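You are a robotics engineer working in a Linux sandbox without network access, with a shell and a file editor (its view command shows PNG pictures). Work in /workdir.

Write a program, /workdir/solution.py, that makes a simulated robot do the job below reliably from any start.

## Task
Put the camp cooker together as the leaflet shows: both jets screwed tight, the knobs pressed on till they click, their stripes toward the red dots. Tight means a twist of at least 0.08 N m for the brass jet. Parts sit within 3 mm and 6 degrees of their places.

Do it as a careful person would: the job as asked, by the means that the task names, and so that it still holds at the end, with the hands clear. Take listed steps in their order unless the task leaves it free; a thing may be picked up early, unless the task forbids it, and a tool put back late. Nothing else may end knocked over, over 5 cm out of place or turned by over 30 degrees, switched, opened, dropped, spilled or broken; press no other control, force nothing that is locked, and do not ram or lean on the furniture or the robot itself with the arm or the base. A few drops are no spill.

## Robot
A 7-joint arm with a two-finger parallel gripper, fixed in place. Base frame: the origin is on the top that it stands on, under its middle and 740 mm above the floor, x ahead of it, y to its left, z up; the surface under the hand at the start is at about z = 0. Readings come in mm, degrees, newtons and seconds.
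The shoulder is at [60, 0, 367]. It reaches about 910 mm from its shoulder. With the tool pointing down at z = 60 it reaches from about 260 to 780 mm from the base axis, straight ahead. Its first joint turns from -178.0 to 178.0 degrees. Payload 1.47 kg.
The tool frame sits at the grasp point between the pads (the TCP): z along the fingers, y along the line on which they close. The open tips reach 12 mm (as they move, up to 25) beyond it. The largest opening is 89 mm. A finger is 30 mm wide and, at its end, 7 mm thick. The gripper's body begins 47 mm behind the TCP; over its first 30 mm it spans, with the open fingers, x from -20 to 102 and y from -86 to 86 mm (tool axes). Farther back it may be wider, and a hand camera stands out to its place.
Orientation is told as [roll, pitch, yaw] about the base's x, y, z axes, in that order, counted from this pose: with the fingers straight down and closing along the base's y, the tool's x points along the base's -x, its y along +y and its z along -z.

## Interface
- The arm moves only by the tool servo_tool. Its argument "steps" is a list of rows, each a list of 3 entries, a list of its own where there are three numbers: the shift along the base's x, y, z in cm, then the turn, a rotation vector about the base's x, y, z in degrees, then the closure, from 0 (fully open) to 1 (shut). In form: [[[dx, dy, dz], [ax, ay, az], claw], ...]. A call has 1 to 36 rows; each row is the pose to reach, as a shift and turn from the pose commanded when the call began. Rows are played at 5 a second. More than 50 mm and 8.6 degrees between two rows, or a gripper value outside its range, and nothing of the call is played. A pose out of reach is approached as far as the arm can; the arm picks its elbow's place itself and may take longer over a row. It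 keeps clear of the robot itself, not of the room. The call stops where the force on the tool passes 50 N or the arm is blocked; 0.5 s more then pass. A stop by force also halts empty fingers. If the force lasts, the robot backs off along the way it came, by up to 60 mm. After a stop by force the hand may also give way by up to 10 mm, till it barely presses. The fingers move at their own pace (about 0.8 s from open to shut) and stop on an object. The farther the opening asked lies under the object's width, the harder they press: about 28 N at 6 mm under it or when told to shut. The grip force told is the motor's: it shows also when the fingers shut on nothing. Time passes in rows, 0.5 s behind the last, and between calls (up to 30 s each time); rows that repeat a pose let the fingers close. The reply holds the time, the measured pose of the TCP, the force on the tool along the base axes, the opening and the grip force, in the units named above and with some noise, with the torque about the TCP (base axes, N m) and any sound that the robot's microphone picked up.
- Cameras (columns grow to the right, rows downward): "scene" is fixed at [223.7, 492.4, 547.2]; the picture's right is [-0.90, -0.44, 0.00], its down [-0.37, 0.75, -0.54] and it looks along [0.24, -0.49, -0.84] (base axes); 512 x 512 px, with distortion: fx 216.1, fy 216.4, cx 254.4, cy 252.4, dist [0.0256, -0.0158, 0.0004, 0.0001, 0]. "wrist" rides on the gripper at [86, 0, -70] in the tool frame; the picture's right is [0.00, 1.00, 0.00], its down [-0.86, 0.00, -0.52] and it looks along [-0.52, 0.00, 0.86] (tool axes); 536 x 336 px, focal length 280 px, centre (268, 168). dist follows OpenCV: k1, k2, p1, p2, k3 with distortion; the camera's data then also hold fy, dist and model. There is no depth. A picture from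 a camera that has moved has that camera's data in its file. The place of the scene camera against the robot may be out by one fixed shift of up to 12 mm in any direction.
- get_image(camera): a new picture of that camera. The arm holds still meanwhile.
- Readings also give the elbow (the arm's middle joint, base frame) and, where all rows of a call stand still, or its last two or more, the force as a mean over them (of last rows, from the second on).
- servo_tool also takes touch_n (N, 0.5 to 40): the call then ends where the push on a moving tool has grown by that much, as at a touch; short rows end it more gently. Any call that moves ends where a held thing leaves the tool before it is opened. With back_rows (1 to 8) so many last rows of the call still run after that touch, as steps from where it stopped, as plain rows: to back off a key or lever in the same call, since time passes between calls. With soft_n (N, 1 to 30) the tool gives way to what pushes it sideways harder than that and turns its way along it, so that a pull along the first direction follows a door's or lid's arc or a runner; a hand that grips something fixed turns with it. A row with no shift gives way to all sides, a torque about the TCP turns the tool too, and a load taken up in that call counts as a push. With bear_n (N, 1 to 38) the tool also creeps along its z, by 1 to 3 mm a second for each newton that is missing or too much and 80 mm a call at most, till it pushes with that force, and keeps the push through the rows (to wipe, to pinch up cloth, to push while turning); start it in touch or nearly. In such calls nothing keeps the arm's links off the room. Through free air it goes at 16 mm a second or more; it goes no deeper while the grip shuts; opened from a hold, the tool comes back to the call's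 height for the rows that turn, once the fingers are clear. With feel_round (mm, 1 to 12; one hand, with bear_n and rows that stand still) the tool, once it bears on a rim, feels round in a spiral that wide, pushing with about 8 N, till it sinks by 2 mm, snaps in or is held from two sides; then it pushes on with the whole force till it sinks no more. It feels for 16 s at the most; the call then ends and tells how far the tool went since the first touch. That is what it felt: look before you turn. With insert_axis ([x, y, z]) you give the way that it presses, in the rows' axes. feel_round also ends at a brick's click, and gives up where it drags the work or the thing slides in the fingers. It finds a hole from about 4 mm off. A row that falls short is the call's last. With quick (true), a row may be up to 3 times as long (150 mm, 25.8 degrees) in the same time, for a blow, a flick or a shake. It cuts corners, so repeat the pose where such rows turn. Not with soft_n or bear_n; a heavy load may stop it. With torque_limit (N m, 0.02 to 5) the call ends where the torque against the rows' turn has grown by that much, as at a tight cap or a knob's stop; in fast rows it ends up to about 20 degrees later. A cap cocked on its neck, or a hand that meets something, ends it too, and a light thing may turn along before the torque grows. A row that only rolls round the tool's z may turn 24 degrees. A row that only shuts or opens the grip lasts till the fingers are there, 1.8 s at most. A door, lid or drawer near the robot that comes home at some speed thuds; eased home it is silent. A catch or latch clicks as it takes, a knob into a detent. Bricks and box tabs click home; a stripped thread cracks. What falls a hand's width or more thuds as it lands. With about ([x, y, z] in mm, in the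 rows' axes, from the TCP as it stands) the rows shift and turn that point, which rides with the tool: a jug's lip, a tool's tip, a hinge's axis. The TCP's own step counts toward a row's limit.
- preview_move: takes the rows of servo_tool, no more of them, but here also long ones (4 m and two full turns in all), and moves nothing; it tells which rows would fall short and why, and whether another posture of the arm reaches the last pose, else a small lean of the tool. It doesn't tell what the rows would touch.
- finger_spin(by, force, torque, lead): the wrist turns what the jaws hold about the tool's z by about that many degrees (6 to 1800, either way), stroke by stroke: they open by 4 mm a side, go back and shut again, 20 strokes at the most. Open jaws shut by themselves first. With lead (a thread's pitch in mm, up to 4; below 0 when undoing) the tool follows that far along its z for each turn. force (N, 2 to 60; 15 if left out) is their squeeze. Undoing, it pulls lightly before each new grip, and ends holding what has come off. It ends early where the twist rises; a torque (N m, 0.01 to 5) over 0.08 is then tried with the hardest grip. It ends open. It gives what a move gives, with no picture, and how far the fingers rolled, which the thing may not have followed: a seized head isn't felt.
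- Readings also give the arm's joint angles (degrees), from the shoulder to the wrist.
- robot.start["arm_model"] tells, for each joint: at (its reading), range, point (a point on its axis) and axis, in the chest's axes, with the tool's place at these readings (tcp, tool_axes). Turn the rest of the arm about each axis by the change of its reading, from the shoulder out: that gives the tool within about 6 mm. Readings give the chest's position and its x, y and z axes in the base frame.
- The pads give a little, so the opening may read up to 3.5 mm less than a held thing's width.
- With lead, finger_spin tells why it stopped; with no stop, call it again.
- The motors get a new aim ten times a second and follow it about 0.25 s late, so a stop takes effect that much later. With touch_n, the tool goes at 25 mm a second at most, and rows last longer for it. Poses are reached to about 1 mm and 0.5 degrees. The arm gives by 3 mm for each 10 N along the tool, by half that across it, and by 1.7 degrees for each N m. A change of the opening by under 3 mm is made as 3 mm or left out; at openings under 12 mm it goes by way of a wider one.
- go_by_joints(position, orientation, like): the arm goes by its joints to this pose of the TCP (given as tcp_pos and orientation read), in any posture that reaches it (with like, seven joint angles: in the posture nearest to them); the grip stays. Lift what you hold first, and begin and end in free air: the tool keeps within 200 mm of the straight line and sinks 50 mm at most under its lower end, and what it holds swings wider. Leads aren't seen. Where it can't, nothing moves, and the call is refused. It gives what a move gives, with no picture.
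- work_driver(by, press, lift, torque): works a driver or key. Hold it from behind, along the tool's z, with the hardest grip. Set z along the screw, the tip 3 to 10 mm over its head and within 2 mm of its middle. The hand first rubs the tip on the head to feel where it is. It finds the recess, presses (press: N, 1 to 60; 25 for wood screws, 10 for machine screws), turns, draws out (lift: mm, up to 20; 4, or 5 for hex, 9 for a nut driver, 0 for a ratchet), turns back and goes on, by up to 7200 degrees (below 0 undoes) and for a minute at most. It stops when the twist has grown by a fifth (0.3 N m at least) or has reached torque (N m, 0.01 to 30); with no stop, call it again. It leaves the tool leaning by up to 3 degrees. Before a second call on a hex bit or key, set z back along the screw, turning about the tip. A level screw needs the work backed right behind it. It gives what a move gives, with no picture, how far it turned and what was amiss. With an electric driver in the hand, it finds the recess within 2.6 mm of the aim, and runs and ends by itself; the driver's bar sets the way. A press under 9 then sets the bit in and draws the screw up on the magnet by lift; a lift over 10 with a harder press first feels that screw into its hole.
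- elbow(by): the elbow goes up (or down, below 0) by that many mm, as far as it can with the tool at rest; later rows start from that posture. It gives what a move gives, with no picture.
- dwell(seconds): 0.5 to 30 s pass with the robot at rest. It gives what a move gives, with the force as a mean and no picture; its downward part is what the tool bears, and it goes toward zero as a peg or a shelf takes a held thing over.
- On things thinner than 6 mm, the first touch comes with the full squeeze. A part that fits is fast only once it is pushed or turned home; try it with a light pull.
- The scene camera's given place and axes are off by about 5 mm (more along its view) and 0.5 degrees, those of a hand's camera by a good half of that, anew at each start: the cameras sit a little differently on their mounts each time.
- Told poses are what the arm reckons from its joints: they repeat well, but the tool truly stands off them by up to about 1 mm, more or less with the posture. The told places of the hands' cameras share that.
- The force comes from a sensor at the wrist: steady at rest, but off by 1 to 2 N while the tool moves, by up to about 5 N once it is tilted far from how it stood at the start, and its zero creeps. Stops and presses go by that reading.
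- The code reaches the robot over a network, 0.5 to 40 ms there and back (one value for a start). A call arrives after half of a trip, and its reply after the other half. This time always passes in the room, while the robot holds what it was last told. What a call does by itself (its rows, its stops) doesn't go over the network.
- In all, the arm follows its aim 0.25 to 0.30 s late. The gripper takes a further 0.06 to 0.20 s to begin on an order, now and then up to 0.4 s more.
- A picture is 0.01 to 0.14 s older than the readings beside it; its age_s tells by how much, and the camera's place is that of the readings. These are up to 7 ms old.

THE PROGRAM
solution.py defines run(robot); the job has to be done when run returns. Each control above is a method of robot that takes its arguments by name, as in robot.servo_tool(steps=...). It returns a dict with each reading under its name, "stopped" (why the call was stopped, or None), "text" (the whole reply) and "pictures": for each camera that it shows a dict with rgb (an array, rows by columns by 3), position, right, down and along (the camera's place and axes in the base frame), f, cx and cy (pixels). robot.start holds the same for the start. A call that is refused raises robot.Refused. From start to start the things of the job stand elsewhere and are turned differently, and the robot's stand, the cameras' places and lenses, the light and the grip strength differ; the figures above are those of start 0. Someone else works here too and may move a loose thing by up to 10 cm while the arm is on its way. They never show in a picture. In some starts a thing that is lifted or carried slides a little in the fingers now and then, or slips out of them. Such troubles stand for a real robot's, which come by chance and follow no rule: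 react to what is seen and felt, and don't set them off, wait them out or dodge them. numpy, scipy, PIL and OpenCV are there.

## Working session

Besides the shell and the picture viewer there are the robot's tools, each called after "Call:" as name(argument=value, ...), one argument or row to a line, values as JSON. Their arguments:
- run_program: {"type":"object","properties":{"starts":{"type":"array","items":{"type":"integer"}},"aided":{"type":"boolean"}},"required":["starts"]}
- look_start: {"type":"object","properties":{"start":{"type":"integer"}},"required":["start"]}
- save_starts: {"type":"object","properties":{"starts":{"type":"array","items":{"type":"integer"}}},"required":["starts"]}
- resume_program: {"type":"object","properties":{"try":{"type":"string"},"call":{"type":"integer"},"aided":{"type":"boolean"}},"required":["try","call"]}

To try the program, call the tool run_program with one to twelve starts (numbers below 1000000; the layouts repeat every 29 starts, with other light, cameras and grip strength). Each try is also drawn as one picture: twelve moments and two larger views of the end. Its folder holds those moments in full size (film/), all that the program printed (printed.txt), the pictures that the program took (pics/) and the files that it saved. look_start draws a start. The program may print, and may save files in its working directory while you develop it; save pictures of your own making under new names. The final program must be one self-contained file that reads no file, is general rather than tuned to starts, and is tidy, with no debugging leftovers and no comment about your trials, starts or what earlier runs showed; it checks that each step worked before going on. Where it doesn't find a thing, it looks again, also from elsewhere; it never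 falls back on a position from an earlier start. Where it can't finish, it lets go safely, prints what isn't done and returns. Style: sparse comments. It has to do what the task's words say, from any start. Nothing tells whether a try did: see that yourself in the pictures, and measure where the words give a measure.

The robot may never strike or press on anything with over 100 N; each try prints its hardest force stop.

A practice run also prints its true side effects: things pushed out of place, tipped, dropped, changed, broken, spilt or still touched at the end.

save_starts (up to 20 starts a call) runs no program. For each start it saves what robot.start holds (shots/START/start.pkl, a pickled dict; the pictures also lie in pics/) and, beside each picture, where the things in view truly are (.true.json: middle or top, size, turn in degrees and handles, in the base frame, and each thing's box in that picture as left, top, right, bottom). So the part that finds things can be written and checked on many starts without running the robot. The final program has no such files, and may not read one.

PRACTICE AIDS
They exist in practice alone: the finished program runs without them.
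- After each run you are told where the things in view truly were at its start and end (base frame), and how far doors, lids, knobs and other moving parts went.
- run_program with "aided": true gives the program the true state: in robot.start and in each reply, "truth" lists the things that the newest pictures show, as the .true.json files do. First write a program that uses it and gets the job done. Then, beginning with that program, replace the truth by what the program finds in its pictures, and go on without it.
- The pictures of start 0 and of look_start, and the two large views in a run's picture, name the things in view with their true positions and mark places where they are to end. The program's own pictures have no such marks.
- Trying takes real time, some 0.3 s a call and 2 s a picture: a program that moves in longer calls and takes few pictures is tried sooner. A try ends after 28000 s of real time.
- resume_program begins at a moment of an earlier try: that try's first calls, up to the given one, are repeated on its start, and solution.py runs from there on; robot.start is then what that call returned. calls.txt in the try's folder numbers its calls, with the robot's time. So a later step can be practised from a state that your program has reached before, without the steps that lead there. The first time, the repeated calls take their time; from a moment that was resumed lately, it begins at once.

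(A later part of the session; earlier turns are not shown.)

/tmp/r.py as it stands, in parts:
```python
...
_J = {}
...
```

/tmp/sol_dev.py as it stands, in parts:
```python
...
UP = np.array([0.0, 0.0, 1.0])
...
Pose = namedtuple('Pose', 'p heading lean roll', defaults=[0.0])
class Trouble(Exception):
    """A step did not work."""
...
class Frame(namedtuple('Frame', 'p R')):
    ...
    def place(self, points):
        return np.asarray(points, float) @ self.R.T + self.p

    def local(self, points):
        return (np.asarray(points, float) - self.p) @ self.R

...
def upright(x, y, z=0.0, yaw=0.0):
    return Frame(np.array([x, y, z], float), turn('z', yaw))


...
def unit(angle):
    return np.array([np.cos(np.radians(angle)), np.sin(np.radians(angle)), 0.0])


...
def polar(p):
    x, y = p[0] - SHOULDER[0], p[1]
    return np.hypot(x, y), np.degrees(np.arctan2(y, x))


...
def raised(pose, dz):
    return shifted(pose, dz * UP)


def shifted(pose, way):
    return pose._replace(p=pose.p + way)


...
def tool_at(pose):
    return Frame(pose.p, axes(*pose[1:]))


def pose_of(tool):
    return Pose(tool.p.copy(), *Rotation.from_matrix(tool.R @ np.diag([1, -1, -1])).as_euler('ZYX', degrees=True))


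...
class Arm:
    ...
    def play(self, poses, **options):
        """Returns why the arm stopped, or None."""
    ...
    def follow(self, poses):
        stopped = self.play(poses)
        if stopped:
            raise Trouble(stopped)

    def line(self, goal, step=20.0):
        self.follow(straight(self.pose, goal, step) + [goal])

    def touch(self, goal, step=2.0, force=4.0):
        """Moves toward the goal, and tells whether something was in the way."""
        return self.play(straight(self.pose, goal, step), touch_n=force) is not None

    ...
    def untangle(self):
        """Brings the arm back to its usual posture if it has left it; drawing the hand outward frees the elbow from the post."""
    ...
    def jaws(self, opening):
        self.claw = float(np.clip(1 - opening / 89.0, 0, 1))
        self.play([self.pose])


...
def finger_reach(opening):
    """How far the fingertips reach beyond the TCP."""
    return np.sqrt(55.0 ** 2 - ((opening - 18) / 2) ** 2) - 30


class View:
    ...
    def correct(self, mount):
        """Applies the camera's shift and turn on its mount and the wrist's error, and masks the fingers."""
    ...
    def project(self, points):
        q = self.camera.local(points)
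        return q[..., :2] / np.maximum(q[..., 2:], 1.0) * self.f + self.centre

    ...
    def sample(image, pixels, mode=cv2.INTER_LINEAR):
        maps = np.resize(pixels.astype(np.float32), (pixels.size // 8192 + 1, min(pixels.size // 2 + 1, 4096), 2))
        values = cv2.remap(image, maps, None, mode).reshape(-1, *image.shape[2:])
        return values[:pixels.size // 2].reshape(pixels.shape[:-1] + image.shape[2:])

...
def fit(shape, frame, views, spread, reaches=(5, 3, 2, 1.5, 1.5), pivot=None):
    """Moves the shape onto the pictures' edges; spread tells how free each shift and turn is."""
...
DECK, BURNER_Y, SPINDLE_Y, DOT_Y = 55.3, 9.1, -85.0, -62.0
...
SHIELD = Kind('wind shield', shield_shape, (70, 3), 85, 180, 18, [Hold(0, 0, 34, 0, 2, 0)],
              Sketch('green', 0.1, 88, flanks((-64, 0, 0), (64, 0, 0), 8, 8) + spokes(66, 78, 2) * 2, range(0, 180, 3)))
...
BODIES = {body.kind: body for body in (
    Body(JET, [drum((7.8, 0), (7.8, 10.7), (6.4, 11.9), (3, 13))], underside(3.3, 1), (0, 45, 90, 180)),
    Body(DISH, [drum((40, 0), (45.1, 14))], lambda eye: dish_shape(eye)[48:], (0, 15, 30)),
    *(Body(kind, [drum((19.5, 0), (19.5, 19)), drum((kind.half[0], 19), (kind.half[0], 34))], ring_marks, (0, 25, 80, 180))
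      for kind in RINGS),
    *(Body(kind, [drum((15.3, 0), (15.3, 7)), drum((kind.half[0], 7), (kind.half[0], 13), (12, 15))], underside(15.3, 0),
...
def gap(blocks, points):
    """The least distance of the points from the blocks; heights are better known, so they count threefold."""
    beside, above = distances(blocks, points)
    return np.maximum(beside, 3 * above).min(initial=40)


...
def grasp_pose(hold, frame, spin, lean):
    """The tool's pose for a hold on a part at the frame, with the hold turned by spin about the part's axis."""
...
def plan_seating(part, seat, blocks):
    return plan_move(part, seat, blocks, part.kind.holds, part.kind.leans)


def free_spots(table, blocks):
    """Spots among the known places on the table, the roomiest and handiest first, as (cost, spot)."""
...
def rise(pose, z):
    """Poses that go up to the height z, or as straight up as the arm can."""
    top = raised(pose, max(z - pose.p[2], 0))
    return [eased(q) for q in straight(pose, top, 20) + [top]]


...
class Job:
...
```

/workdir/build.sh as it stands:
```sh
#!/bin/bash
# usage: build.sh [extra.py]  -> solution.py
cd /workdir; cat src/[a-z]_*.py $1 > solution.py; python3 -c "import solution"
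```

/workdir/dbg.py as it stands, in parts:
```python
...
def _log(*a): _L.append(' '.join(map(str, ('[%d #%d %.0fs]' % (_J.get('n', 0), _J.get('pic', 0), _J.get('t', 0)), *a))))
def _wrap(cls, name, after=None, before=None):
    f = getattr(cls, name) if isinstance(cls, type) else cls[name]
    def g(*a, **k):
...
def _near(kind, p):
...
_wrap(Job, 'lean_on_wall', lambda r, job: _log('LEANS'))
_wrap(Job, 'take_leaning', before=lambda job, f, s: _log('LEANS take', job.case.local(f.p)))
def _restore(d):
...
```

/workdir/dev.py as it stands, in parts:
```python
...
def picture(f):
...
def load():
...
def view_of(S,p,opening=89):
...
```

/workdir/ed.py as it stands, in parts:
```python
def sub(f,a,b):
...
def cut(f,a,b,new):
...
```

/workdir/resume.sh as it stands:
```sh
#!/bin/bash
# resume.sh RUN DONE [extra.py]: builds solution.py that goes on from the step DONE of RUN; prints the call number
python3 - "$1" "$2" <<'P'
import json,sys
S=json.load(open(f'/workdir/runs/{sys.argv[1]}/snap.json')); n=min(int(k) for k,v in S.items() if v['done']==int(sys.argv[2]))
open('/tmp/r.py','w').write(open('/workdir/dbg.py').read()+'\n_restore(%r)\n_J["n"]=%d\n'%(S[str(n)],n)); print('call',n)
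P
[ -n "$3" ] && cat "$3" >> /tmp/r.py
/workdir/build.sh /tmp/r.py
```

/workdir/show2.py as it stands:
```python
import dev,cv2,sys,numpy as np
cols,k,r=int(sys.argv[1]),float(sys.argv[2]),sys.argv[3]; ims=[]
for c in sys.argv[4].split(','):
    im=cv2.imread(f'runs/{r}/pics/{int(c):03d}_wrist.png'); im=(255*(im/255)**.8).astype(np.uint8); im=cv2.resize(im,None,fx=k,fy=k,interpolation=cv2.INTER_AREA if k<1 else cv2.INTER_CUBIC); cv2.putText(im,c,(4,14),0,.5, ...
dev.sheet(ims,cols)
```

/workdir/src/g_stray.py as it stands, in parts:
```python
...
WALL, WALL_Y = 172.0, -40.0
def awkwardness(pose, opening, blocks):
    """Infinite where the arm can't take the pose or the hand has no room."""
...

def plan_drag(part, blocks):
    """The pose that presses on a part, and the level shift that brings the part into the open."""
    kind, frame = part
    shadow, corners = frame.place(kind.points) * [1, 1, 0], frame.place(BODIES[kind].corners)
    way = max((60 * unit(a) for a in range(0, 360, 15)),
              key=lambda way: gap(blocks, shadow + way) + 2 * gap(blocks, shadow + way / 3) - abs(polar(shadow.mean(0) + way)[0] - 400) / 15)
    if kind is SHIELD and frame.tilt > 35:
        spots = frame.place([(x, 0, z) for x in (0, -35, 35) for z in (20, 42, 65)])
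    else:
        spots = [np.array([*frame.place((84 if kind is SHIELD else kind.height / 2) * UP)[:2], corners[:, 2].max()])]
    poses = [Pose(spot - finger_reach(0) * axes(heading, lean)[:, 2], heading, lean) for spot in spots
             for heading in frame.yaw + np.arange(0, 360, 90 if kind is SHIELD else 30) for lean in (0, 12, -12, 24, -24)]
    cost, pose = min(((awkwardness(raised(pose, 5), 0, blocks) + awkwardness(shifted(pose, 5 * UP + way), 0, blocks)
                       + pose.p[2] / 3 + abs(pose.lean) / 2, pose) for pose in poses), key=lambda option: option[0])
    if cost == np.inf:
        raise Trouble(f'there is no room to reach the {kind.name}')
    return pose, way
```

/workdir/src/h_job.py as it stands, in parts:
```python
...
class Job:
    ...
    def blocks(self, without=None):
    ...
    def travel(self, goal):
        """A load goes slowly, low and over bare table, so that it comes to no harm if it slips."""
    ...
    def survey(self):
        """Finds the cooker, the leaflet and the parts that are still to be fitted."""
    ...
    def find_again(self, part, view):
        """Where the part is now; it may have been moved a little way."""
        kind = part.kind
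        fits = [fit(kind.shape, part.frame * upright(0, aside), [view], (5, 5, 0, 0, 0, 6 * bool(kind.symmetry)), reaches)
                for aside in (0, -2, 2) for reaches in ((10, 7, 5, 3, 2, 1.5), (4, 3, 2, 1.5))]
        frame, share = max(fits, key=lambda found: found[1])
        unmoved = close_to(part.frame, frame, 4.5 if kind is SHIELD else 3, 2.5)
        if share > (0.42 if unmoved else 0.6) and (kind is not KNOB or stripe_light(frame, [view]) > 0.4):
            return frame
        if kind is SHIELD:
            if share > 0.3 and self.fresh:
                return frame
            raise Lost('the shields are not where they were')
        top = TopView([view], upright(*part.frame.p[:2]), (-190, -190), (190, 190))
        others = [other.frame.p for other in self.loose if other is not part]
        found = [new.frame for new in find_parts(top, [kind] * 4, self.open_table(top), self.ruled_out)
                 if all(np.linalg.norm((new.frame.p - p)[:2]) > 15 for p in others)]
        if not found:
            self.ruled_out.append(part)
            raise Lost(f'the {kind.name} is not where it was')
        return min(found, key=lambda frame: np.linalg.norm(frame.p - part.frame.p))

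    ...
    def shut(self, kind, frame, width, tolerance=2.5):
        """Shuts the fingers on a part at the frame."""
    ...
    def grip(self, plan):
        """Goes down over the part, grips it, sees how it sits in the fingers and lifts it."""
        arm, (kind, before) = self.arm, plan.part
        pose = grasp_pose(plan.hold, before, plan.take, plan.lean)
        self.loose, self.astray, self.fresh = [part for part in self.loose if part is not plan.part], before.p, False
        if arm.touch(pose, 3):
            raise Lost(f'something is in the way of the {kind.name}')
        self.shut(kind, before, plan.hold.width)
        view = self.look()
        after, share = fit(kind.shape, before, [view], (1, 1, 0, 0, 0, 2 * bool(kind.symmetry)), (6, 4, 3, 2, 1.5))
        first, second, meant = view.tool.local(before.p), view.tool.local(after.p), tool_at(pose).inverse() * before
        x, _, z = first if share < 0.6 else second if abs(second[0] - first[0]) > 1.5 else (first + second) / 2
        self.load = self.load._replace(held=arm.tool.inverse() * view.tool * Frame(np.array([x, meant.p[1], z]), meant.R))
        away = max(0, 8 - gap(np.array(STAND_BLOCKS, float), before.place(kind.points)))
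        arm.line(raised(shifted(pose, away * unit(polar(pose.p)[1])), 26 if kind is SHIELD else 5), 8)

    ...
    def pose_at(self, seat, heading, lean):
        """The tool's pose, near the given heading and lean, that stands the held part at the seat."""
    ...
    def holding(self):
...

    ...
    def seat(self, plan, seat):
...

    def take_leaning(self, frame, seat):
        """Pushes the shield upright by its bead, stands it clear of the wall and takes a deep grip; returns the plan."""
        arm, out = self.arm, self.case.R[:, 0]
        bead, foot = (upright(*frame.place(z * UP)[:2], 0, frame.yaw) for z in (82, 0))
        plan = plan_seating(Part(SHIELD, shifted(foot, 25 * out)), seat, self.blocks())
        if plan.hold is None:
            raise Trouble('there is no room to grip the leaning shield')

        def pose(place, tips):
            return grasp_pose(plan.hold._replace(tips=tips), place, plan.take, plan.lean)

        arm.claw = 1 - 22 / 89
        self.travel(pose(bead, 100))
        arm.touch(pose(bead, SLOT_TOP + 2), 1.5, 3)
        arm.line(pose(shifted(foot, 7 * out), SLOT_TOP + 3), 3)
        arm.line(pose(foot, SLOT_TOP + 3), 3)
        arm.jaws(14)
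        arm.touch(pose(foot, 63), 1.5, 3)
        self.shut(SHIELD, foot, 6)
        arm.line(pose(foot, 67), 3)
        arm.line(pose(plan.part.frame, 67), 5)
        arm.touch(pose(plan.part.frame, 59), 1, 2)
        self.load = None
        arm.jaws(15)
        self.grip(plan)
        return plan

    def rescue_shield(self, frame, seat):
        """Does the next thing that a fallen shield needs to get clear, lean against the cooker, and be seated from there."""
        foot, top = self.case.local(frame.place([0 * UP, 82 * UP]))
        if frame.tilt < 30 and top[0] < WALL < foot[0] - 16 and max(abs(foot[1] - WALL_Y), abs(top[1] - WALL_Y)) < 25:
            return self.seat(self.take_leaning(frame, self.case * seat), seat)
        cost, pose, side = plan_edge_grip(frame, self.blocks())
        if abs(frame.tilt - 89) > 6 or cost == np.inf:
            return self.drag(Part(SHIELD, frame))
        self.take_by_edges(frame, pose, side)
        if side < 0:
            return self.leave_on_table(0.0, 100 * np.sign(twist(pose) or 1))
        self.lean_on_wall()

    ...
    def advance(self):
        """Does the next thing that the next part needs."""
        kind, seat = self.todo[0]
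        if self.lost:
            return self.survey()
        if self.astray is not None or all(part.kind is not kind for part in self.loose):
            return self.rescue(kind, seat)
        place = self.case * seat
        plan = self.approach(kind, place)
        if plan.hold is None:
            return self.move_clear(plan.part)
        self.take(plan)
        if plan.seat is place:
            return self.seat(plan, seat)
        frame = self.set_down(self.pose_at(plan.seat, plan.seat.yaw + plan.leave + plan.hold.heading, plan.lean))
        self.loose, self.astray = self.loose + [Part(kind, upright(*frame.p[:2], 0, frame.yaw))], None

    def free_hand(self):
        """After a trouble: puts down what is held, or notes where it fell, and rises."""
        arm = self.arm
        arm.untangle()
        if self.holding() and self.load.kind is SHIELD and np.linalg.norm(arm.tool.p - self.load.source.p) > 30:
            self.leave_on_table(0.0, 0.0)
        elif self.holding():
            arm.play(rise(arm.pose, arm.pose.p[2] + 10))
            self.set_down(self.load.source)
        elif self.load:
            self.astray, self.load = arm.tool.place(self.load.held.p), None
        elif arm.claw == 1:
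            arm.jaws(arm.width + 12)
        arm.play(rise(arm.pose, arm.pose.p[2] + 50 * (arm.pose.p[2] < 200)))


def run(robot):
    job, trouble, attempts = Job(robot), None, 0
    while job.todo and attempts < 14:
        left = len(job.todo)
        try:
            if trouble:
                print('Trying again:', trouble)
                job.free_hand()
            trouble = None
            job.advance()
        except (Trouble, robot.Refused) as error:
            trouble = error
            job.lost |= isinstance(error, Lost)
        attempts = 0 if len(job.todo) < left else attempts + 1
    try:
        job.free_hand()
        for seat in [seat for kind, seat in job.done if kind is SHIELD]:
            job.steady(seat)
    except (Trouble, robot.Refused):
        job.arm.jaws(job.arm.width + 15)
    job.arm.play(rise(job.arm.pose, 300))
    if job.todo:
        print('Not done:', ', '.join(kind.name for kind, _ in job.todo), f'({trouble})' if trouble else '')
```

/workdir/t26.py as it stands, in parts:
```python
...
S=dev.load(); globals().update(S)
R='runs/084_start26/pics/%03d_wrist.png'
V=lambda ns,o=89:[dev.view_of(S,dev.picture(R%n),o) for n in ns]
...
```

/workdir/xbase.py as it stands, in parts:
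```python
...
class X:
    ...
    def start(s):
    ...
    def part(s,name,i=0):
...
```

```bash
cd /workdir && cat src/f_find.py; ls runs | tail -60 | tr '\n' ' '; ls runs/075_start97/pics | wc -l
```

```text
# ---------------------------------------------------------------- finding things

def tints(logs):
    red, green, blue = np.moveaxis(logs.astype(np.float32), -1, 0)
    yellow = (red + green) / 2 - blue
    return {'dark': -green, 'yellow': yellow, 'pale': -yellow,
            'green': (np.exp(green) - np.exp(red)) / np.exp(np.nanpercentile(green, 70))}


class TopView:
    """Pictures laid together on level planes, as if seen from straight above."""
    CELL, RIM = 2.0, 115

    def __init__(self, views, frame, low, high):
        self.views, self.frame, self.planes = views, frame, {}
        self.cells = np.stack(np.meshgrid(*(np.arange(a, b, self.CELL) for a, b in zip(low, high)), indexing='ij'), -1)
        self.points = frame.place(np.insert(self.cells, 2, 0, axis=-1))

    def tints(self, z):
        if z not in self.planes:
            points, total, weights = self.points + z * UP, 0.0, 1e-12
            for view in self.views:
                pixels, rays = view.project(points), points - view.camera.p
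                weight = view.sample(view.free, pixels) * 1e5 * rays[..., 2] ** 8 / (rays ** 2).sum(-1) ** 5
                total, weights = total + np.log(view.sample(view.rgb, pixels) + 8) * weight[..., None], weights + weight
            self.planes[z] = tints(np.where(weights[..., None] > 1e-6, total / weights[..., None], np.nan))
        return self.planes[z]

    def peaks(self, sketch, count, allowed=None):
        """The places that are most like the sketch, as (score, frame)."""
        tint = np.pad(self.tints(sketch.height)[sketch.tint] / sketch.contrast, self.RIM, constant_values=np.nan)
        rows, columns = self.points.shape[:2]
        best, yaws = np.full((rows, columns), -1, np.float32), np.zeros((rows, columns))
        for yaw in sketch.yaws:
            score = np.zeros_like(best)
            for (i, j, _), (k, m, _) in np.round(np.array(sketch.pairs) @ turn('z', yaw).T / self.CELL).astype(int) + self.RIM:
                score += cv2.patchNaNs(np.clip(tint[i:i + rows, j:j + columns] - tint[k:k + rows, m:m + columns], -1, 1), 0)
            score = cv2.GaussianBlur(score / len(sketch.pairs), (0, 0), 0.7)
            yaws[score > best] = yaw
            best = np.maximum(best, score)
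        if allowed is not None:
            best[~allowed] = -1
        found = []
        while len(found) < count and best.max() > 0.3:
            i, j = np.unravel_index(best.argmax(), best.shape)
            found.append((float(best[i, j]), self.frame * upright(*self.cells[i, j], 0, yaws[i, j])))
            best[max(i - 12, 0):i + 13, max(j - 12, 0):j + 13] = -1
        return found


def best_views(views, point, count=3):
    rays = np.array([point - view.camera.p for view in views])
    merit = [view.sees(point[None])[0] * ray[2] ** 4 / (ray @ ray) ** 3 for view, ray in zip(views, rays)]
    return [views[i] for i in np.argsort(merit)[::-1][:count] if merit[i] > 0.3 * max(merit)]


def measure(kind, frame, views, reaches=(4, 3, 2, 1.5)):
    """Fits a part that stands about at the frame; a knob is tried in all directions."""
    spread = (5, 5, 0, 0, 0, 8 if kind.symmetry else 0)
    turns = range(0, 360, 20) if kind is KNOB else [0]
    fits = [fit(kind.shape, frame * upright(0, 0, 0, yaw), views, spread, reaches) for yaw in turns]
    return max(fits, key=lambda f: f[1] + (stripe_light(f[0], views) if kind is KNOB else 0))


def stripe_light(frame, views):
    """About 1 where the knob's white stripe shows, and 0 where it doesn't."""
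    points = frame.place([[(x, 0, 25) for x in (4, 7.5, 11)], [(x, 0, 25) for x in (-4, -7.5, -11)]])
    lit, plain = np.mean([np.log(view.sample(view.rgb, view.project(points)).min(-1) + 20) for view in views], axis=0)
    return float(np.clip(lit - plain.mean(), 0, 1.2).mean())


def face_tint(place, view):
    """How much greener the face of a shield at the place is than the cooker behind it."""
    behind = -45 * np.sign(place.local(view.camera.p)[1])
    points = place.place([[(x, y, z) for x in range(-50, 51, 4)] for y, z in ((0, 44), (behind, 30))])
    red, green, _ = np.moveaxis(np.log(view.sample(view.rgb, view.project(points)) + 20), -1, 0)
    face, cooker = (np.median(tint[seen]) if seen.any() else 0 for tint, seen in zip(green - red, view.sees(points)))
    return face - cooker


def bead_offset(place, view):
    """How far a shield's bead stands to the side of its place, or None where no bead shows."""
    asides = np.arange(-14, 14.1, 0.5)
    points = place.place([[(x, y, 82) for x in range(-64, 65, 4)] for y in asides])
    green = view.sample(tints(np.log(view.rgb + 8))['green'], view.project(points))
    merit = np.clip(np.minimum(green[7:-11], green[11:-7]) - np.maximum(green[:-18], green[18:]), -0.05, 0.1).mean(1)
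    return asides[9 + merit.argmax()] if merit.max() > 0.035 else None


Part = namedtuple('Part', 'kind frame')


def overlap(a, b):
    along, across, _ = np.abs(a.frame.local(b.frame.p))
    return np.hypot(max(along - 70 * (a.kind is b.kind is SHIELD), 0), across) < max(min(a.kind.half), min(b.kind.half), 20)


def find_parts(top, wanted, allowed, ruled_out):
    """Up to the wanted number of each kind, from the surest down."""
    candidates = []
    for kind in {kind.name: kind for kind in wanted}.values():
        for score, frame in top.peaks(kind.sketch, wanted.count(kind) + 4, allowed):
            views = best_views(top.views, frame.p + kind.height * UP)
            if not views or any(other.kind is kind and overlap(other, Part(kind, frame)) for other in ruled_out):
                continue
            frame, share = measure(kind, raised(frame, RACK_FLOOR * (kind is SHIELD)), views)
            if score > 0.45 and share > 0.4:
                candidates.append((score ** 2 * share, Part(kind, frame)))
    parts, wanted = [], list(wanted)
    for _, part in sorted(candidates, key=lambda c: -c[0]):
        if part.kind in wanted and not any(overlap(other, part) for other in parts):
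            wanted.remove(part.kind)
            parts.append(part)
    return parts
070_start70 070_start71 070_start72 071_start73 071_start76 071_start87 071_start88 071_start89 071_start90 071_start91 071_start92 072_start87 073_start93 073_start94 073_start95 073_start96 074_start100 074_start97 074_start98 074_start99 075_start101 075_start102 075_start103 075_start104 075_start105 075_start106 075_start97 076_start97 077_start97 078_start97 079_start97 080_start116 080_start117 080_start118 080_start119 081_start117 081_start120 081_start121 081_start122 081_start123 081_start97 082_start124 082_start127 083_start125 083_start126 083_start128 083_start129 084_start130 084_start20 084_start21 084_start22 084_start23 084_start24 084_start25 084_start26 084_start27 084_start28 086_start24 087_start24 088_start26 174
```

```bash
cd /workdir && ./py <<'E'
import dev,numpy as np,glob,json,os
S=dev.load(); globals().update(S)
def bead_shift(frame, view):
    end, shifts = np.sign(frame.local(view.camera.p)[0]), np.arange(-14, 14, 0.1)
    points = frame.place([[(end * (70 + shift), y, 79.8) for shift in shifts] for y in (-2, 2)])
    red, green, _ = np.moveaxis(np.log(view.sample(view.rgb, view.project(points)) + 20), -1, 0)
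    tint = (green - red).mean(0)
    return end * shifts[np.cumsum(np.sign(tint - tint[-30:].mean() - 0.12)).argmax()], tint
ims=[]
for run in sorted(glob.glob('runs/07[015]_*'))[::2]:
    if not os.path.exists(run+'/snap.json'): continue
    sn=json.load(open(run+'/snap.json')); mount=np.array(list(sn.values())[-1]['mount'])
    out=[]
    for f in sorted(glob.glob(run+'/pics/*wrist.png'),key=lambda f:int(f.split('/')[-1].split('_')[0]))[-32:]:
        p=dev.picture(f)
        if not 115<p['position'][2]<145: continue
        v=dev.view_of(S,p,2); v.correct(mount); T=pose_of(v.tool)
        c=v.rgb[200,258:278]; 
        if (c[:,1]-c[:,0]).max()<15 or abs(T.lean)>1: continue
        f0=upright(*T.p[:2],6,T.heading)
        a,s=fit(shield_shape,f0,[v],(1,1,0,0,0,2),(6,4,3,2,1.5))
        r=[bead_shift(f0*upright(d,0),v)[0]+d for d in (-8,0,8)]
        out.append('%.1f/%.2f: %.1f %.1f %.1f'%(f0.local(a.p)[0],s,*r)); t=bead_shift(f0,v)[1]
    print(run[5:],' | '.join(out), t[::28])
E
```

```text
070_start67 -0.3/0.69: -0.2 -0.6 -1.1 | 0.8/0.69: 1.0 0.7 0.3 | 0.1/0.50: 1.8 1.5 1.3 | 0.8/0.69: 0.9 0.7 0.4 [ 0.89  0.89  0.89  0.87  0.94  0.31 -0.27 -0.3  -0.15 -0.13]
070_start69 -0.7/0.78: -0.5 -0.8 -1.0 | 1.0/0.67: -1.3 -1.5 -1.7 | 0.9/0.67: -1.7 -1.9 -2.1 | 1.0/0.83: -1.9 -2.0 -2.2 [ 0.8   0.83  0.83  0.84  0.34 -0.23 -0.3  -0.15 -0.12 -0.1 ]
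070_start71 -0.4/0.56: -0.2 -0.5 -0.6 | -0.0/0.72: 0.2 -0.0 -0.2 | 0.1/0.89: 0.5 0.3 -0.0 | -0.6/0.81: -0.4 -0.6 -0.8 [ 0.79  0.81  0.79  0.82  0.8  -0.23 -0.21 -0.27 -0.12 -0.12]
071_start73 -0.5/0.89: -0.3 -0.4 -0.5 | -0.2/0.83: -0.1 -0.2 -0.3 | -0.1/0.83: -0.0 -0.1 -0.2 | -0.4/0.89: -0.3 -0.3 -0.4 [ 0.85  0.85  0.88  0.9   0.91 -0.17 -0.15 -0.08 -0.09 -0.09]
071_start87  [ 0.85  0.85  0.88  0.9   0.91 -0.17 -0.15 -0.08 -0.09 -0.09]
071_start89 -0.0/0.17: -1.6 -1.3 -1.4 | 0.2/0.83: 0.3 0.3 0.2 | 0.7/0.78: 0.7 0.7 0.6 [ 0.92  0.93  0.93  0.94  0.96  0.44 -0.07  0.02  0.01 -0.04]
071_start91 0.1/0.61: 0.4 0.1 -0.1 | -0.9/0.65: -0.2 -0.8 -1.0 | 0.0/0.83: 0.4 0.1 -0.1 [ 0.77  0.8   0.81  0.82  0.83  0.07 -0.26 -0.35 -0.18 -0.17]
075_start101 0.2/0.89: 0.2 0.1 -0.0 | -0.7/0.83: -0.6 -0.7 -0.8 | 0.5/0.89: -0.8 -0.9 -1.0 | -0.2/0.89: -0.2 -0.2 -0.3 [ 0.8   0.81  0.85  0.85  0.85 -0.15 -0.22 -0.16 -0.14 -0.14]
075_start103 0.4/0.82: 0.6 0.5 0.2 | 0.7/0.89: 0.9 0.7 0.5 | -0.6/0.75: -0.5 -0.6 -0.8 | 0.4/0.88: 0.7 0.4 0.2 [ 0.81  0.84  0.83  0.86  0.88  0.28 -0.32 -0.28 -0.2  -0.16]
075_start105 -0.6/0.82: -0.3 -0.5 -0.6 | 0.1/0.83: 0.4 0.2 0.1 | 0.9/0.72: 1.1 0.9 0.8 | 0.4/0.89: 0.6 0.5 0.3 [ 0.8   0.81  0.82  0.82  0.83  0.35 -0.28 -0.28 -0.14 -0.13]
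075_start97 -0.5/0.83: -0.3 -0.4 -0.7 | -0.7/0.83: -0.4 -0.5 -0.8 | -1.1/0.75: -0.7 -0.7 -1.1 | -0.1/0.83: -0.0 0.1 -0.2 [ 0.8   0.8   0.8   0.81  0.82  0.04 -0.06 -0.15 -0.1  -0.14]
```

```bash
cd /workdir && awk '/WIND SHIELD/{f=1} f' runs/070_start69/log.txt | cut -c1-130 | head -60; for r in runs/07[015]_*; do echo -n "$(basename $r): "; awk '/WIND SHIELD/{if(f)printf "%d ",n; f=1;n=0} f&&/touch/{n++} /FACE/{m=n} END{print m}' $r/log.txt; done
```

```text
[343 #60 753s] WIND SHIELD [376.2 430.8] cost 8 lean 0  r534 b53 t39 r406 b53 t-52
[347 #61 759s]     again [-0.6  0.1 -0. ] -0.2
[355 #62 773s]     grip [-0.3  0.1  0. ] [-0.   0.  -0.2] 0.83
[356 #62 775s]     width 2.0
[358 #63 780s]     check_load [-0.   0.3 -0. ] [0. 0. 0.] 0.67
[358 #63 780s]     check_case [0.7 0.3 0.3] [0. 0. 0.] 0.55
[360 #63 789s]     touch [ 0.2  0.3 14. ] [-0.2  1.  -0.4] w 2.0
[363 #63 797s]     touch [-0.2 -0.4  6. ] [ 0.4  0.7 -0.8] w 2.0
[368 #64 804s] FACE 0.38 [25 22] [ 85.3  65.3 226.8]
[368 #64 804s] WIND SHIELD [418.6 433.1] cost 1 lean 0  r562 b50 t42 r410 b36 t54
[370 #65 806s]     again [-0.3  1.3 -0. ] 0.6
[378 #66 820s]     grip [-0.7 -0.  -0. ] [ 0.   0.  -0.3] 0.89
[379 #66 822s]     width 2.0
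[381 #67 828s]     check_load [ 0.   0.1 -0.3] [ 0. -0. -0.] 0.72
[381 #67 828s]     check_case [-0.6 -0.1  0.2] [-0.   0.  -0.1] 0.50
[383 #67 836s]     touch [ 0.5  0.2 14.1] [ 0.1  0.8 -0.6] w 2.0
[386 #67 844s]     touch [-0.2  0.1  5.7] [-0.3  0.2 -0.9] w 2.0
[391 #68 851s] FACE 0.55 [25 22] [-86.2  64.2 226.5]
[391 #68 851s] WIND SHIELD [290.5 426.8] cost 9 lean 0  r485 b61 t31 r345 b15 t75
[394 #69 857s]     again [ 0.2 -0.4  0. ] 0.3
[402 #70 871s]     grip [ 0.  -0.1 -0. ] [ 0.   0.  -0.1] 0.33
[403 #70 873s]     width 2.0
[406 #71 882s]     check_load [-0.  -0.2 -2.7] [-0.  0. -0.] 0.56
[406 #71 882s]     check_case [-0.2 -0.8  0.3] [-0.  0. -0.] 0.62
[408 #71 890s]     touch [ 0.3  0.3 14. ] [-0.3  0.2 -0.4] w 2.0
[411 #71 898s]     touch [-0.2 -0.3  5.8] [-0.6  0.2  0.8] w 2.0
[418 #72 907s] FACE 0.55 [25 22] [-85.4  64.2 226.6]
[418 #72 907s] WIND SHIELD [332.6 428.7] cost 0 lean 0  r508 b57 t34 r248 b1 t0
[421 #73 913s]     again [ 0.4 -0.1  0. ] 0.5
[429 #74 927s]     grip [-1.2 -0.3  0. ] [-0.   0.  -0.3] 0.94
[430 #74 929s]     width 2.0
[433 #75 938s]     check_load [-0.   0.1 -2.7] [0. 0. 0.] 0.61
[433 #75 938s]     check_case [-0.2 -0.6  0.1] [0.  0.  0.1] 0.50
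[435 #75 947s]     touch [ 0.1  0.5 13.7] [-0.2  0.3 -0.5] w 2.0
[438 #75 955s]     touch [ 0.3 -0.6  5.9] [-0.3  0.3 -0.5] w 2.0
[445 #76 964s] FACE 0.27 [25 22] [ 87.3 -65.7 226.9]
[451 #77 972s]     check_case [0.9 0.1 0.6] [0. 0. 0.] 0.59
[451 #77 972s]       bead 0.0 [(array([ 0.1,  0.5, 43.2]), 0)]
[458 #78 982s]     check_case [-0.   0.6 -0.2] [ 0.  -0.  -0.2] 0.57
[458 #78 982s]       bead -7.0 [(array([ 0.3, -3.6, 41.5]), 5)]
[464 #79 991s]       bead -1.0 [(array([ 0.3, -0.6, 42.5]), 0)]
[466 #80 994s]     check_case [-0.4 -0.8 -0. ] [-0.   0.   0.2] 0.57
[466 #80 994s]       bead -7.0 [(array([ 0.9, -2.8, 41.7]), 5)]
[472 #81 1003s]       bead 2.0 [(array([ 0.9,  1.2, 42.7]), 2)]
[477 #82 1011s]     check_case [-0.5 -0.5  0.4] [-0.   0.  -0.1] 0.62
[477 #82 1011s]       bead 0.0 [(array([-1.1,  0.1, 43.1]), 0)]
070_start67: 2 2 2 2
070_start68: 2 2 0 2 3
070_start69: 2 2 2 2
070_start70: 2 2 2 2
070_start71: 2 2 2 9
070_start72: 2 2 2 2
071_start73: 2 2 2 2
071_start76: 2 2 2 2
071_start87: 
071_start88: 2 2 2 2
071_start89: 2 2 2 0 2
071_start90: 2 2 2 2
071_start91: 2 7 2 2
071_start92: 2 2 2 2
075_start101: 2 2 2 2
075_start102: 2 2 2 2
075_start103: 2 2 2 2
075_start104: 2 2 2 2
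075_start105: 2 2 6 2
075_start106: 2 2 2 2
075_start97: 2 2 2 2
```

```bash
cd /workdir && for a in "070_start71 4" "071_start91 2" "075_start105 3"; do set -- $a; awk -v k=$2 '/WIND SHIELD/{n++} n==k' runs/$1/log.txt | grep -v "bead\|FACE" | head -16 | cut -c1-110; done
```

```text
[577 #96 1178s] WIND SHIELD [325.  473.2] cost 0 lean 0  r542 b60 t11 r315 b3 t-2
[580 #97 1185s]     again [-0.7  1.1  0. ] -0.0
[588 #98 1199s]     grip [-0.3  0.   0. ] [ 0.  -0.   0.1] 0.75
[589 #98 1200s]     width 2.1
[593 #99 1213s]     check_load [ 0.  -0.   0.4] [ 0.  0. -0.] 0.81
[593 #99 1213s]     check_case [ 0.8 -0.1 -0.4] [-0.  -0.  -0.1] 0.44
[595 #99 1221s]     touch [-0.  -0.7 13.6] [-0.6 -0.1  1.5] w 2.1
[598 #99 1226s]     touch [-0.5  0.2 21.2] [-0.8 -0.1  1.4] w 2.1
[600 #99 1228s]     touch [ 0.6  0.4 20.8] [-0.2  0.1  0.5] w 2.1
[603 #99 1232s]     touch [ 0.2 -0.1 22.4] [-0.6  0.1  0.9] w 2.1
[606 #99 1235s]     touch [ 0.2  0.  23.7] [ 0.2 -0.1  1. ] w 2.1
[609 #99 1239s]     touch [-0.5 -0.5 23.9] [0.1 0.1 1.4] w 2.1
[612 #99 1242s]     touch [ 0.3  0.2 23.8] [-0.1  0.3  1.5] w 2.1
[615 #99 1245s]     touch [-0.1  0.4 23.7] [-0.3  0.   1.8] w 2.1
[618 #99 1252s]     touch [ 0.  -0.   5.5] [-0.3 -0.1  2.5] w 2.1
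[633 #101 1270s]     check_case [-1.  -0.4  0.4] [-0.   0.   0.1] 0.61
[419 #75 910s] WIND SHIELD [493.5 475.6] cost 8 lean 0  r643 b47 t46 r407 b35 t43
[421 #76 913s]     again [ 0.4  2.3 -0. ] -2.1
[429 #77 926s]     grip [-1.2  0.   0. ] [-0.  -0.  -0.3] 0.72
[430 #77 928s]     width 2.0
[432 #78 935s]     check_load [-0.  -0.3 -1.6] [-0.  0. -0.] 0.56
[432 #78 935s]     check_case [ 0.6 -0.6 -0.4] [ 0.  -0.  -0.2] 0.46
[434 #78 943s]     touch [ 0.3  0.  13.5] [1.1 0.5 0.7] w 2.0
[437 #78 948s]     touch [-0.5 -0.3 21.3] [ 0.7  0.5 -0.3] w 2.0
[440 #78 952s]     touch [-0.6  0.2 21.9] [0.  0.3 0.8] w 2.0
[443 #78 956s]     touch [ 0.9 -0.  23.9] [0.5 0.4 1.1] w 2.0
[446 #78 960s]     touch [ 0.7 -0.5 21.1] [ 1.8 -0.2  1.2] w 2.0
[448 #78 962s]     touch [-0.2  0.1 20.7] [ 1.8 -0.3  1. ] w 2.3
[450 #78 967s]     touch [0.  0.4 5.9] [ 1.4 -0.6  0.9] w 2.3
[412 #70 885s] WIND SHIELD [398.6 443.2] cost 13 lean 0  r557 b52 t56 r406 b12 t78
[414 #71 890s]     again [0.7 1.2 0. ] 0.6
[422 #72 903s]     grip [-0.7  0.2 -0. ] [-0.   0.   0.6] 0.53
[423 #72 905s]     width 2.1
[426 #73 913s]     check_load [-0.  -0.   3.7] [-0. -0. -0.] 0.83
[426 #73 913s]     check_case [0.3 1.5 0.2] [-0.  0.  0.] 0.56
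[428 #73 922s]     touch [ 0.3  0.1 10. ] [0.1 0.  0.1] w 2.1
[431 #73 928s]     touch [ 0.  -0.5 20.8] [-0.2 -0.5 -1.3] w 2.1
[434 #73 931s]     touch [-0.9  0.2 23. ] [-0.6 -1.5  0.1] w 2.1
[437 #73 935s]     touch [ 1.6  0.2 24. ] [ 0.1 -0.1  1.2] w 2.1
[440 #73 938s]     touch [-0.8 -0.  23.9] [ 0.  -0.1 -0.3] w 2.1
[443 #73 945s]     touch [-0.4 -0.1  5.9] [-0.2 -0.1  0. ] w 2.1
```

```bash
cd /workdir && cp -r src src_bak6 && cat ed.py && ./py <<'E'
from ed import *
sub('src/f_find.py', '''Part = namedtuple('Part', 'kind frame')
''', '''def bead_shift(frame, view):
    """How far along its length a held shield is from the frame, by where the green of its bead ends."""
    end, shifts = np.sign(frame.local(view.camera.p)[0]), np.arange(-14, 14, 0.1)
    points = frame.place([[(end * (70 + shift), y, 79.8) for shift in shifts] for y in (-2, 2)])
    red, green, _ = np.log(view.sample(view.rgb, view.project(points)) + 20).mean(0).T
    return end * shifts[np.cumsum(np.sign(green - red - (green - red)[-30:].mean() - 0.12)).argmax()]


Part = namedtuple('Part', 'kind frame')
''')
sub('h', '''        after, share = fit(kind.shape, before, [view], (1, 1, 0, 0, 0, 2 * bool(kind.symmetry)), (6, 4, 3, 2, 1.5))
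''', '''        if kind is SHIELD:
            after, share = before * upright(bead_shift(before, view), 0), 1
        else:
            after, share = fit(kind.shape, before, [view], (1, 1, 0, 0, 0, 2 * bool(kind.symmetry)), (6, 4, 3, 2, 1.5))
''')
sub('src/g_stray.py', '''def plan_drag(part, blocks):''', '''def plan_stand(start, seat, blocks, table):
    """A plan that seats a shield from a free spot near the start."""
    for _, spot in sorted(free_spots(table, blocks), key=lambda s: s[0] + np.linalg.norm(s[1] - start) / 20)[:40]:
        stand = upright(*spot, polar(spot)[1])
        plan = plan_seating(Part(SHIELD, stand), seat, blocks)
        if plan.hold and gap(blocks, stand.place(SHIELD.points)) > 25:
            return plan
    raise Trouble('there is no free spot on the table')


def plan_topple(frame, blocks):
    """A pose for the shut fingers behind a leaning shield's top, or else at its end, and the level push that brings it down."""
    down, along, shadow = -frame.R[:, 2] * [1, 1, 0], unit(frame.yaw), frame.place(SHIELD.points) * [1, 1, 0]
    down /= np.linalg.norm(down)
    pushes = [(abs(x) / 10, frame.place([x, 0, 82]) - 14 * down, 100 * down) for x in (0, -30, 30, -55, 55)]
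    pushes += [(80 - gap(blocks, shadow + 2 * way), frame.place(20 * UP) - 0.7 * way - 5 * UP, way) for way in (-135 * along, 135 * along)]
    cost, pose, way = min(((cost + awkwardness(raised(pose, 2), 0, blocks), pose, way) for cost, tips, way in pushes for spin in (0, 180)
                           for pose in [Pose(tips + finger_reach(0) * UP, frame.yaw + spin, 0.0)]), key=lambda option: option[0])
    return (pose, way) if cost < np.inf else None


def plan_drag(part, blocks):''')
cut('h', '    def take_leaning(self', '    def rescue_shield(self', '''    def topple(self, frame, pose, way):
        arm = self.arm
        arm.claw = 1.0
        self.travel(raised(pose, 30))
        if arm.touch(raised(pose, -4), 1.5, 3):
            arm.line(raised(arm.pose, 0.8))
        arm.touch(shifted(arm.pose, way), 4, 6)
        arm.follow(rise(arm.pose, 150))
        self.astray = frame.place(BODIES[SHIELD].middle) + way / 2

    def standing_pose(self, plan):
        return self.pose_at(plan.part.frame, plan.part.frame.yaw + plan.take, plan.lean)

    def regrip(self, plan):
        """Stands the held shield on the table, where the fingers keep it from falling, and takes a deep grip on its middle."""
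        arm, deep = self.arm, grasp_pose(plan.hold, plan.part.frame, plan.take, plan.lean)
        arm.touch(raised(self.standing_pose(plan), -15), 1.5, 4)
        self.load, self.astray = None, plan.part.frame.p
        arm.jaws(15)
        arm.touch(raised(deep, 25), 3, 3)
        self.grip(plan)

    def try_again(self, seat):
        """Seats the shield that is still in the hand, after a new grip."""
        plan = plan_stand(self.arm.tool.p, self.case * seat, self.blocks(), self.table)
        self.travel(raised(self.standing_pose(plan), SHIELD.sag + 10))
        self.regrip(plan)
        self.seat(plan, seat)

    def seat_leaning(self, frame, seat):
        """Takes the leaning shield by its bead, beyond the slot's end, and stands it clear of the wall for a new grip."""
        arm, stand = self.arm, upright(*(frame.p + 25 * self.case.R[:, 0])[:2], 0, frame.yaw)
        plan = plan_seating(Part(SHIELD, stand), self.case * seat, self.blocks())
        if plan.hold is None:
            raise Trouble('there is no room to grip the leaning shield')
        along = frame.local(self.case.place([WALL, WALL_Y - 50, DECK]))[0]
        pose = pose_of(frame * tool_at(Pose(np.array([along, 0, 70 + finger_reach(6)]), plan.take, 0.0)))
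        arm.claw = 1 - 18 / 89
        self.travel(shifted(pose, 35 * frame.R[:, 2]))
        arm.touch(pose, 1.5, 3)
        self.shut(SHIELD, frame, 6)
        arm.line(shifted(pose, 7 * frame.R[:, 2]), 3)
        arm.line(raised(self.standing_pose(plan), 7), 5)
        self.regrip(plan)
        self.seat(plan, seat)

''')
sub('h', '''            return self.seat(self.take_leaning(frame, self.case * seat), seat)
''', '''            return self.seat_leaning(frame, seat)
        push = frame.tilt < 70 and frame.p[2] < 10 and plan_topple(frame, self.blocks())
        if push:
            return self.topple(frame, *push)
''')
sub('h', '''        if self.lost:
            return self.survey()
''', '''        if self.load:
            return self.try_again(seat)
        if self.lost:
            return self.survey()
''')
sub('h', '''    def free_hand(self):
        """After a trouble: puts down what is held, or notes where it fell, and rises."""
''', '''    def recover(self):
        """After a trouble: frees the hand, unless a shield still hangs in it."""
        self.arm.untangle()
        if not (self.holding() and self.load.kind is SHIELD and self.arm.width < 10):
            self.free_hand()

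    def free_hand(self):
        """Puts down what is held, or notes where it fell, and rises."""
''')
sub('h', '''                print('Trying again:', trouble)
                job.free_hand()''', '''                print('Trying again:', trouble)
                job.recover()''')
sub('h', 'attempts < 14', 'attempts < 18')
sub('h', '''    job.arm.play(rise(job.arm.pose, 300))
''', '''    with suppress(robot.Refused):
        job.arm.play(rise(job.arm.pose, 300))
''')
E
sed -i "s/_wrap(Job, 'take_leaning'/_wrap(Job, 'seat_leaning'/" dbg.py
cat >> dbg.py <<'E'
_wrap(globals(), 'bead_shift', lambda r, f, view: _log('    shift %.1f' % r, [f.local(c) for c, t in _near(SHIELD, f.p)]))
_wrap(Job, 'topple', before=lambda job, f, pose, way: _log('LEANS topple', job.case.local(pose.p), way @ job.case.R))
_wrap(Job, 'regrip', before=lambda job, plan: _log('LEANS regrip', plan.part.frame.p, plan.lean))
E
grep -n "def take_leaning\|def rescue_shield\|def seat_leaning" src/h_job.py; ./build.sh; ls runs/*/snap.json | tail -30 | tr '\n' ' '
```

```text
def sub(f,a,b):
    f='/workdir/'+f if f.startswith('src') or f.endswith('.py') else sorted(__import__('glob').glob(f'/workdir/src/{f}_*.py'))[0]
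    s=open(f).read(); assert s.count(a)>=1,(f,a); open(f,'w').write(s.replace(a,b))
def cut(f,a,b,new):
    f='/workdir/'+f if f.startswith('src') or f.endswith('.py') else sorted(__import__('glob').glob(f'/workdir/src/{f}_*.py'))[0]
    s=open(f).read(); i=s.index(a); j=s.index(b,i) if b else len(s); open(f,'w').write(s[:i]+new+s[j:])
572:    def seat_leaning(self, frame, seat):
589:    def rescue_shield(self, frame, seat):
runs/073_start96/snap.json runs/074_start100/snap.json runs/074_start97/snap.json runs/074_start98/snap.json runs/074_start99/snap.json runs/075_start101/snap.json runs/075_start102/snap.json runs/075_start103/snap.json runs/075_start104/snap.json runs/075_start105/snap.json runs/075_start106/snap.json runs/075_start97/snap.json runs/076_start97/snap.json runs/077_start97/snap.json runs/078_start97/snap.json runs/079_start97/snap.json runs/080_start116/snap.json runs/080_start117/snap.json runs/080_start118/snap.json runs/080_start119/snap.json runs/081_start117/snap.json runs/081_start120/snap.json runs/081_start121/snap.json runs/081_start122/snap.json runs/081_start123/snap.json runs/081_start97/snap.json runs/082_start124/snap.json runs/082_start127/snap.json runs/086_start24/snap.json runs/087_start24/snap.json 
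```

```bash
cd /workdir && grep -c TROUBLE runs/082*/log.txt runs/075*/log.txt runs/071*/log.txt | tr '\n' ' '; cat >> drill2.py <<'E'
_SLUMP = set()
_lean = Job.lean_on_wall
def _slump(job):
    if len(job.done) not in _SLUMP: return _lean(job)
    _SLUMP.remove(len(job.done)); _J['tries'] = 0
    arm, out = job.arm, job.case.R[:, 0]
    pose = Pose(job.case.place([WALL + 57, WALL_Y, 9.0]), job.case.yaw + 90, 0.0, 42.0); pose = pose._replace(p=tool_at(pose).place([0, -42.5, -12.5]))
    job.travel(shifted(pose, 25 * UP + 20 * out)); arm.touch(pose, 2, 2)
    job.load, job.astray = None, job.case.place([WALL + 15, WALL_Y, 0])
    arm.jaws(89); arm.line(shifted(arm.pose, 25 * out + 20 * UP), 3); arm.line(Pose(arm.pose.p + 110 * UP, pose.heading, 0.0))
Job.lean_on_wall = _slump
E
(cat drill2.py; echo "_SLIDE={12:40}; _ASKEW={12}; _DROP={13:(.25,.35)}; _SLUMP={13}; _J['until']=14; _J['lines']=40") > /tmp/d.py; ./resume.sh 082_start124 12 /tmp/d.py
```

```text
runs/082_start124/log.txt:0 runs/082_start127/log.txt:0 runs/075_start101/log.txt:0 runs/075_start102/log.txt:5 runs/075_start103/log.txt:0 runs/075_start104/log.txt:0 runs/075_start105/log.txt:0 runs/075_start106/log.txt:2 runs/075_start97/log.txt:0 runs/071_start73/log.txt:0 runs/071_start76/log.txt:0 runs/071_start87/log.txt:13 runs/071_start88/log.txt:0 runs/071_start89/log.txt:1 runs/071_start90/log.txt:0 runs/071_start91/log.txt:1 runs/071_start92/log.txt:1 Traceback (most recent call last):
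  File "<stdin>", line 2, in <module>
ValueError: min() iterable argument is empty
Traceback (most recent call last):
  File "<string>", line 1, in <module>
    import solution
  File "/workdir/solution.py", line 2054, in <module>
    _wrap(Job, 'take_leaning', before=lambda job, f, s: _log('LEANS take', job.case.local(f.p)))
    ~~~~~^^^^^^^^^^^^^^^^^^^^^^^^^^^^^^^^^^^^^^^^^^^^^^^^^^^^^^^^^^^^^^^^^^^^^^^^^^^^^^^^^^^^^^^
  File "/workdir/solution.py", line 1973, in _wrap
    f = getattr(cls, name) if isinstance(cls, type) else cls[name]
        ~~~~~~~^^^^^^^^^^^
AttributeError: type object 'Job' has no attribute 'take_leaning'. Did you mean: 'seat_leaning'?
```

```bash
cd /workdir && ./resume.sh 075_start103 12 /tmp/d.py
```

```text
call 317
```

Call:
resume_program(
  try="075_start103",
  call=317,
  aided=true,
)

```text
start 103: the program ran to its end; ended at 1026 s after 173 calls; force stops 0; side effects: none; picture: runs/089_start103/film.png
truly, at the start (base frame, mm): cooker case middle [282.0, 58.0, 39.0], turned -91.0 degrees; drip dish middle [236.0, 507.0, 7.0], turned -90.0 degrees; large burner ring middle [247.0, -275.0, 17.0], turned -121.0 degrees; large burner cap middle [135.0, -291.0, 8.0], turned -18.0 degrees; pan support middle [135.0, 381.0, 31.0], turned 58.0 degrees; drip dish middle [421.0, -254.0, 7.0], turned -84.0 degrees; small burner ring middle [499.0, -111.0, 17.0], turned 76.0 degrees; small burner cap middle [238.0, -193.0, 8.0], turned -176.0 degrees; pan support middle [515.0, -391.0, 31.0], turned 21.0 degrees; wind shield middle [360.0, 366.0, 49.0], turned -101.0 degrees; wind shield middle [401.0, 357.0, 49.0], turned -101.0 degrees; wind shield middle [443.0, 349.0, 49.0], turned -101.0 degrees; wind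 shield middle [484.0, 341.0, 49.0], turned -101.0 degrees; gas knob middle [349.0, -394.0, 13.0], turned -85.0 degrees; brass jet middle [515.0, -262.0, 7.0], turned -62.0 degrees; gas knob middle [518.0, -23.0, 13.0], turned 165.0 degrees
truly, at the end (base frame, mm): cooker case middle [282.0, 58.0, 39.0], turned -91.0 degrees; drip dish middle [292.0, -15.0, 62.0], turned -169.0 degrees; large burner ring middle [295.0, 146.0, 74.0], turned -32.0 degrees; large burner cap middle [294.0, 145.0, 93.0], turned 91.0 degrees; pan support middle [295.0, 145.0, 86.0], turned -1.0 degrees; drip dish middle [294.0, 145.0, 62.0], turned -35.0 degrees; small burner ring middle [293.0, -14.0, 74.0], turned 106.0 degrees; small burner cap middle [293.0, -14.0, 93.0], turned -126.0 degrees; pan support middle [293.0, -14.0, 86.0], turned 89.0 degrees; wind shield middle [292.0, 223.0, 98.0], turned 179.0 degrees; wind shield middle [424.0, 350.0, 60.0], turned -101.0 degrees; wind shield middle [446.0, 348.0, 49.0], turned -101.0 degrees; wind shield middle [485.0, 341.0, 49.0], turned -101.0 degrees; gas knob middle [201.0, 146.0, 70.0], turned -91.0 degrees; gas knob middle [199.0, -14.0, 70.0], turned -91.0 degrees; shield rack middle [423.0, 353.0, 13.0], turned -101.0 degrees
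Trying again: drill askew
Trying again: drill drop wind shield 0.29 at [425.3 312.3 141. ]
Trying again: something is in the way of the wind shield
Trying again: something is in the way of the wind shield
Trying again: something is in the way of the wind shield
[334 #2 745s] LEANS slid 40 5.6
[337 #3 752s] TROUBLE drill askew
[340 #3 758s] LEANS regrip [231.  350.5   0. ] 0
[350 #5 773s] LEANS check [-0.   0.3  0. ] 2.0
[374 #8 819s] TROUBLE drill drop wind shield 0.29 at [425.3 312.3 141. ]
[400 #16 876s] SEEK wind shield 1.46 [478.4 314.5  48.9] tilt 0 [(array([484., 341.,  49.]), 0)]
[408 #17 909s] TROUBLE something is in the way of the wind shield
[441 #27 941s] SURVEY 3 of 3 [284.8  65.6   0.4] -90.4 [-1.  -1.7  7.5  0.2 -0.  -0.2 -0.  -0.  -0.1] [562.  4
[446 #28 962s] TROUBLE something is in the way of the wind shield
[479 #38 994s] SURVEY 3 of 3 [284.8  65.6   0.4] -90.4 [-1.  -1.7  7.5  0.2 -0.  -0.2 -0.  -0.  -0.1] [562.  4
[484 #39 1017s] TROUBLE something is in the way of the wind shield
END 1026.2 todo []
```

```bash
cd /workdir; grep -v "check_\|elbow" runs/089_start103/log.txt | cut -c1-150; ls runs/089_start103/pics | grep png | sed 's/_wrist.png//' | tr '\n' ' '
```

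```text
[317 #0 0s] WIND SHIELD [360.3 365.6] cost 8 lean 0  r473 b50 t28 r322 b44 t-44
[322 #1 725s]     again [ 0.6  0.1 -0. ] 0.1
[328 #2 737s]     shift -0.0 [array([-1. , -0.9, 43. ])]
[334 #2 745s] LEANS slid 40 5.6
[335 #2 746s]     width 5.6
[337 #3 752s] TROUBLE drill askew
[340 #3 758s] LEANS regrip [231.  350.5   0. ] 0
[341 #3 760s]     touch [-0.   0.4 55.1] [0.  0.2 0. ] w 5.6
[347 #4 767s]     shift -0.2 [array([-0. , -1.2, 43. ])]
[350 #5 773s] LEANS check [-0.   0.3  0. ] 2.0
[352 #5 782s]     touch [ 0.1 -0.5 13.3] [-0.3  0.   1.6] w 2.0
[355 #5 790s]     touch [-0.1  0.3  6. ] [-0.4 -0.7  3.9] w 2.0
[360 #6 796s] FACE 0.58 [25 22] [ 84.3  67.2 213.6]
[360 #6 796s] WIND SHIELD [401.9 357.5] cost 9 lean 0  r494 b46 t32 r346 b24 t65
[362 #7 799s]     again [-0.   0.8 -0. ] 0.2
[370 #8 812s]     shift 0.5 [array([-0.4, -1. , 43. ])]
[371 #8 814s]     width 2.0
[374 #8 819s] TROUBLE drill drop wind shield 0.29 at [425.3 312.3 141. ]
[400 #16 876s] SEEK wind shield 1.46 [478.4 314.5  48.9] tilt 0 [(array([484., 341.,  49.]), 0)]
[400 #16 876s] WIND SHIELD [443.  348.8] cost 15 lean 0  r518 b42 t36 r346 b24 t65
[405 #17 901s]     again [ 0.   0.8 -0. ] 0.1
[408 #17 909s]     touch [ 0.  -0.  39.4] [0.1 0.5 1.4] w 15.5
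[408 #17 909s] TROUBLE something is in the way of the wind shield
[441 #27 941s] SURVEY 3 of 3 [284.8  65.6   0.4] -90.4 [-1.  -1.7  7.5  0.2 -0.  -0.2 -0.  -0.  -0.1] [562.  42.   0.]
[441 #27 941s] WIND SHIELD [440.5 347.1] cost 28 lean 0  r515 b42 t36 r346 b24 t65
[443 #28 955s]     again [-2.3 -2.1  0. ] 0.1
[446 #28 962s]     touch [-0.7  0.8 39.6] [ 0.2 -0.2  1.3] w 15.2
[446 #28 962s] TROUBLE something is in the way of the wind shield
[479 #38 994s] SURVEY 3 of 3 [284.8  65.6   0.4] -90.4 [-1.  -1.7  7.5  0.2 -0.  -0.2 -0.  -0.  -0.1] [562.  42.   0.]
[479 #38 994s] WIND SHIELD [441.1 347.2] cost 1 lean 0  r515 b42 t36 r346 b24 t65
[481 #39 1008s]     again [-0.4 -1.5  0. ] -0.0
[484 #39 1017s]     touch [-0.4  0.2  9.1] [-1.   0.3  1. ] w 19.1
[484 #39 1017s] TROUBLE something is in the way of the wind shield
[489 #40 1024s]       bead -3.5 [(array([ 0.9, -2.9, 42.3]), 3)]
355 362 371 381 385 395 397 406 416 418 420 424 427 431 433 437 442 452 455 458 461 464 467 470 473 476 479 482 491 494 497 500 503 506 509 512 515 518 521 529 
```

```bash
cd /workdir && python3 show2.py 3 0.9 089_start103 416,418,424,427,442,482
```

```text
(no output)
```

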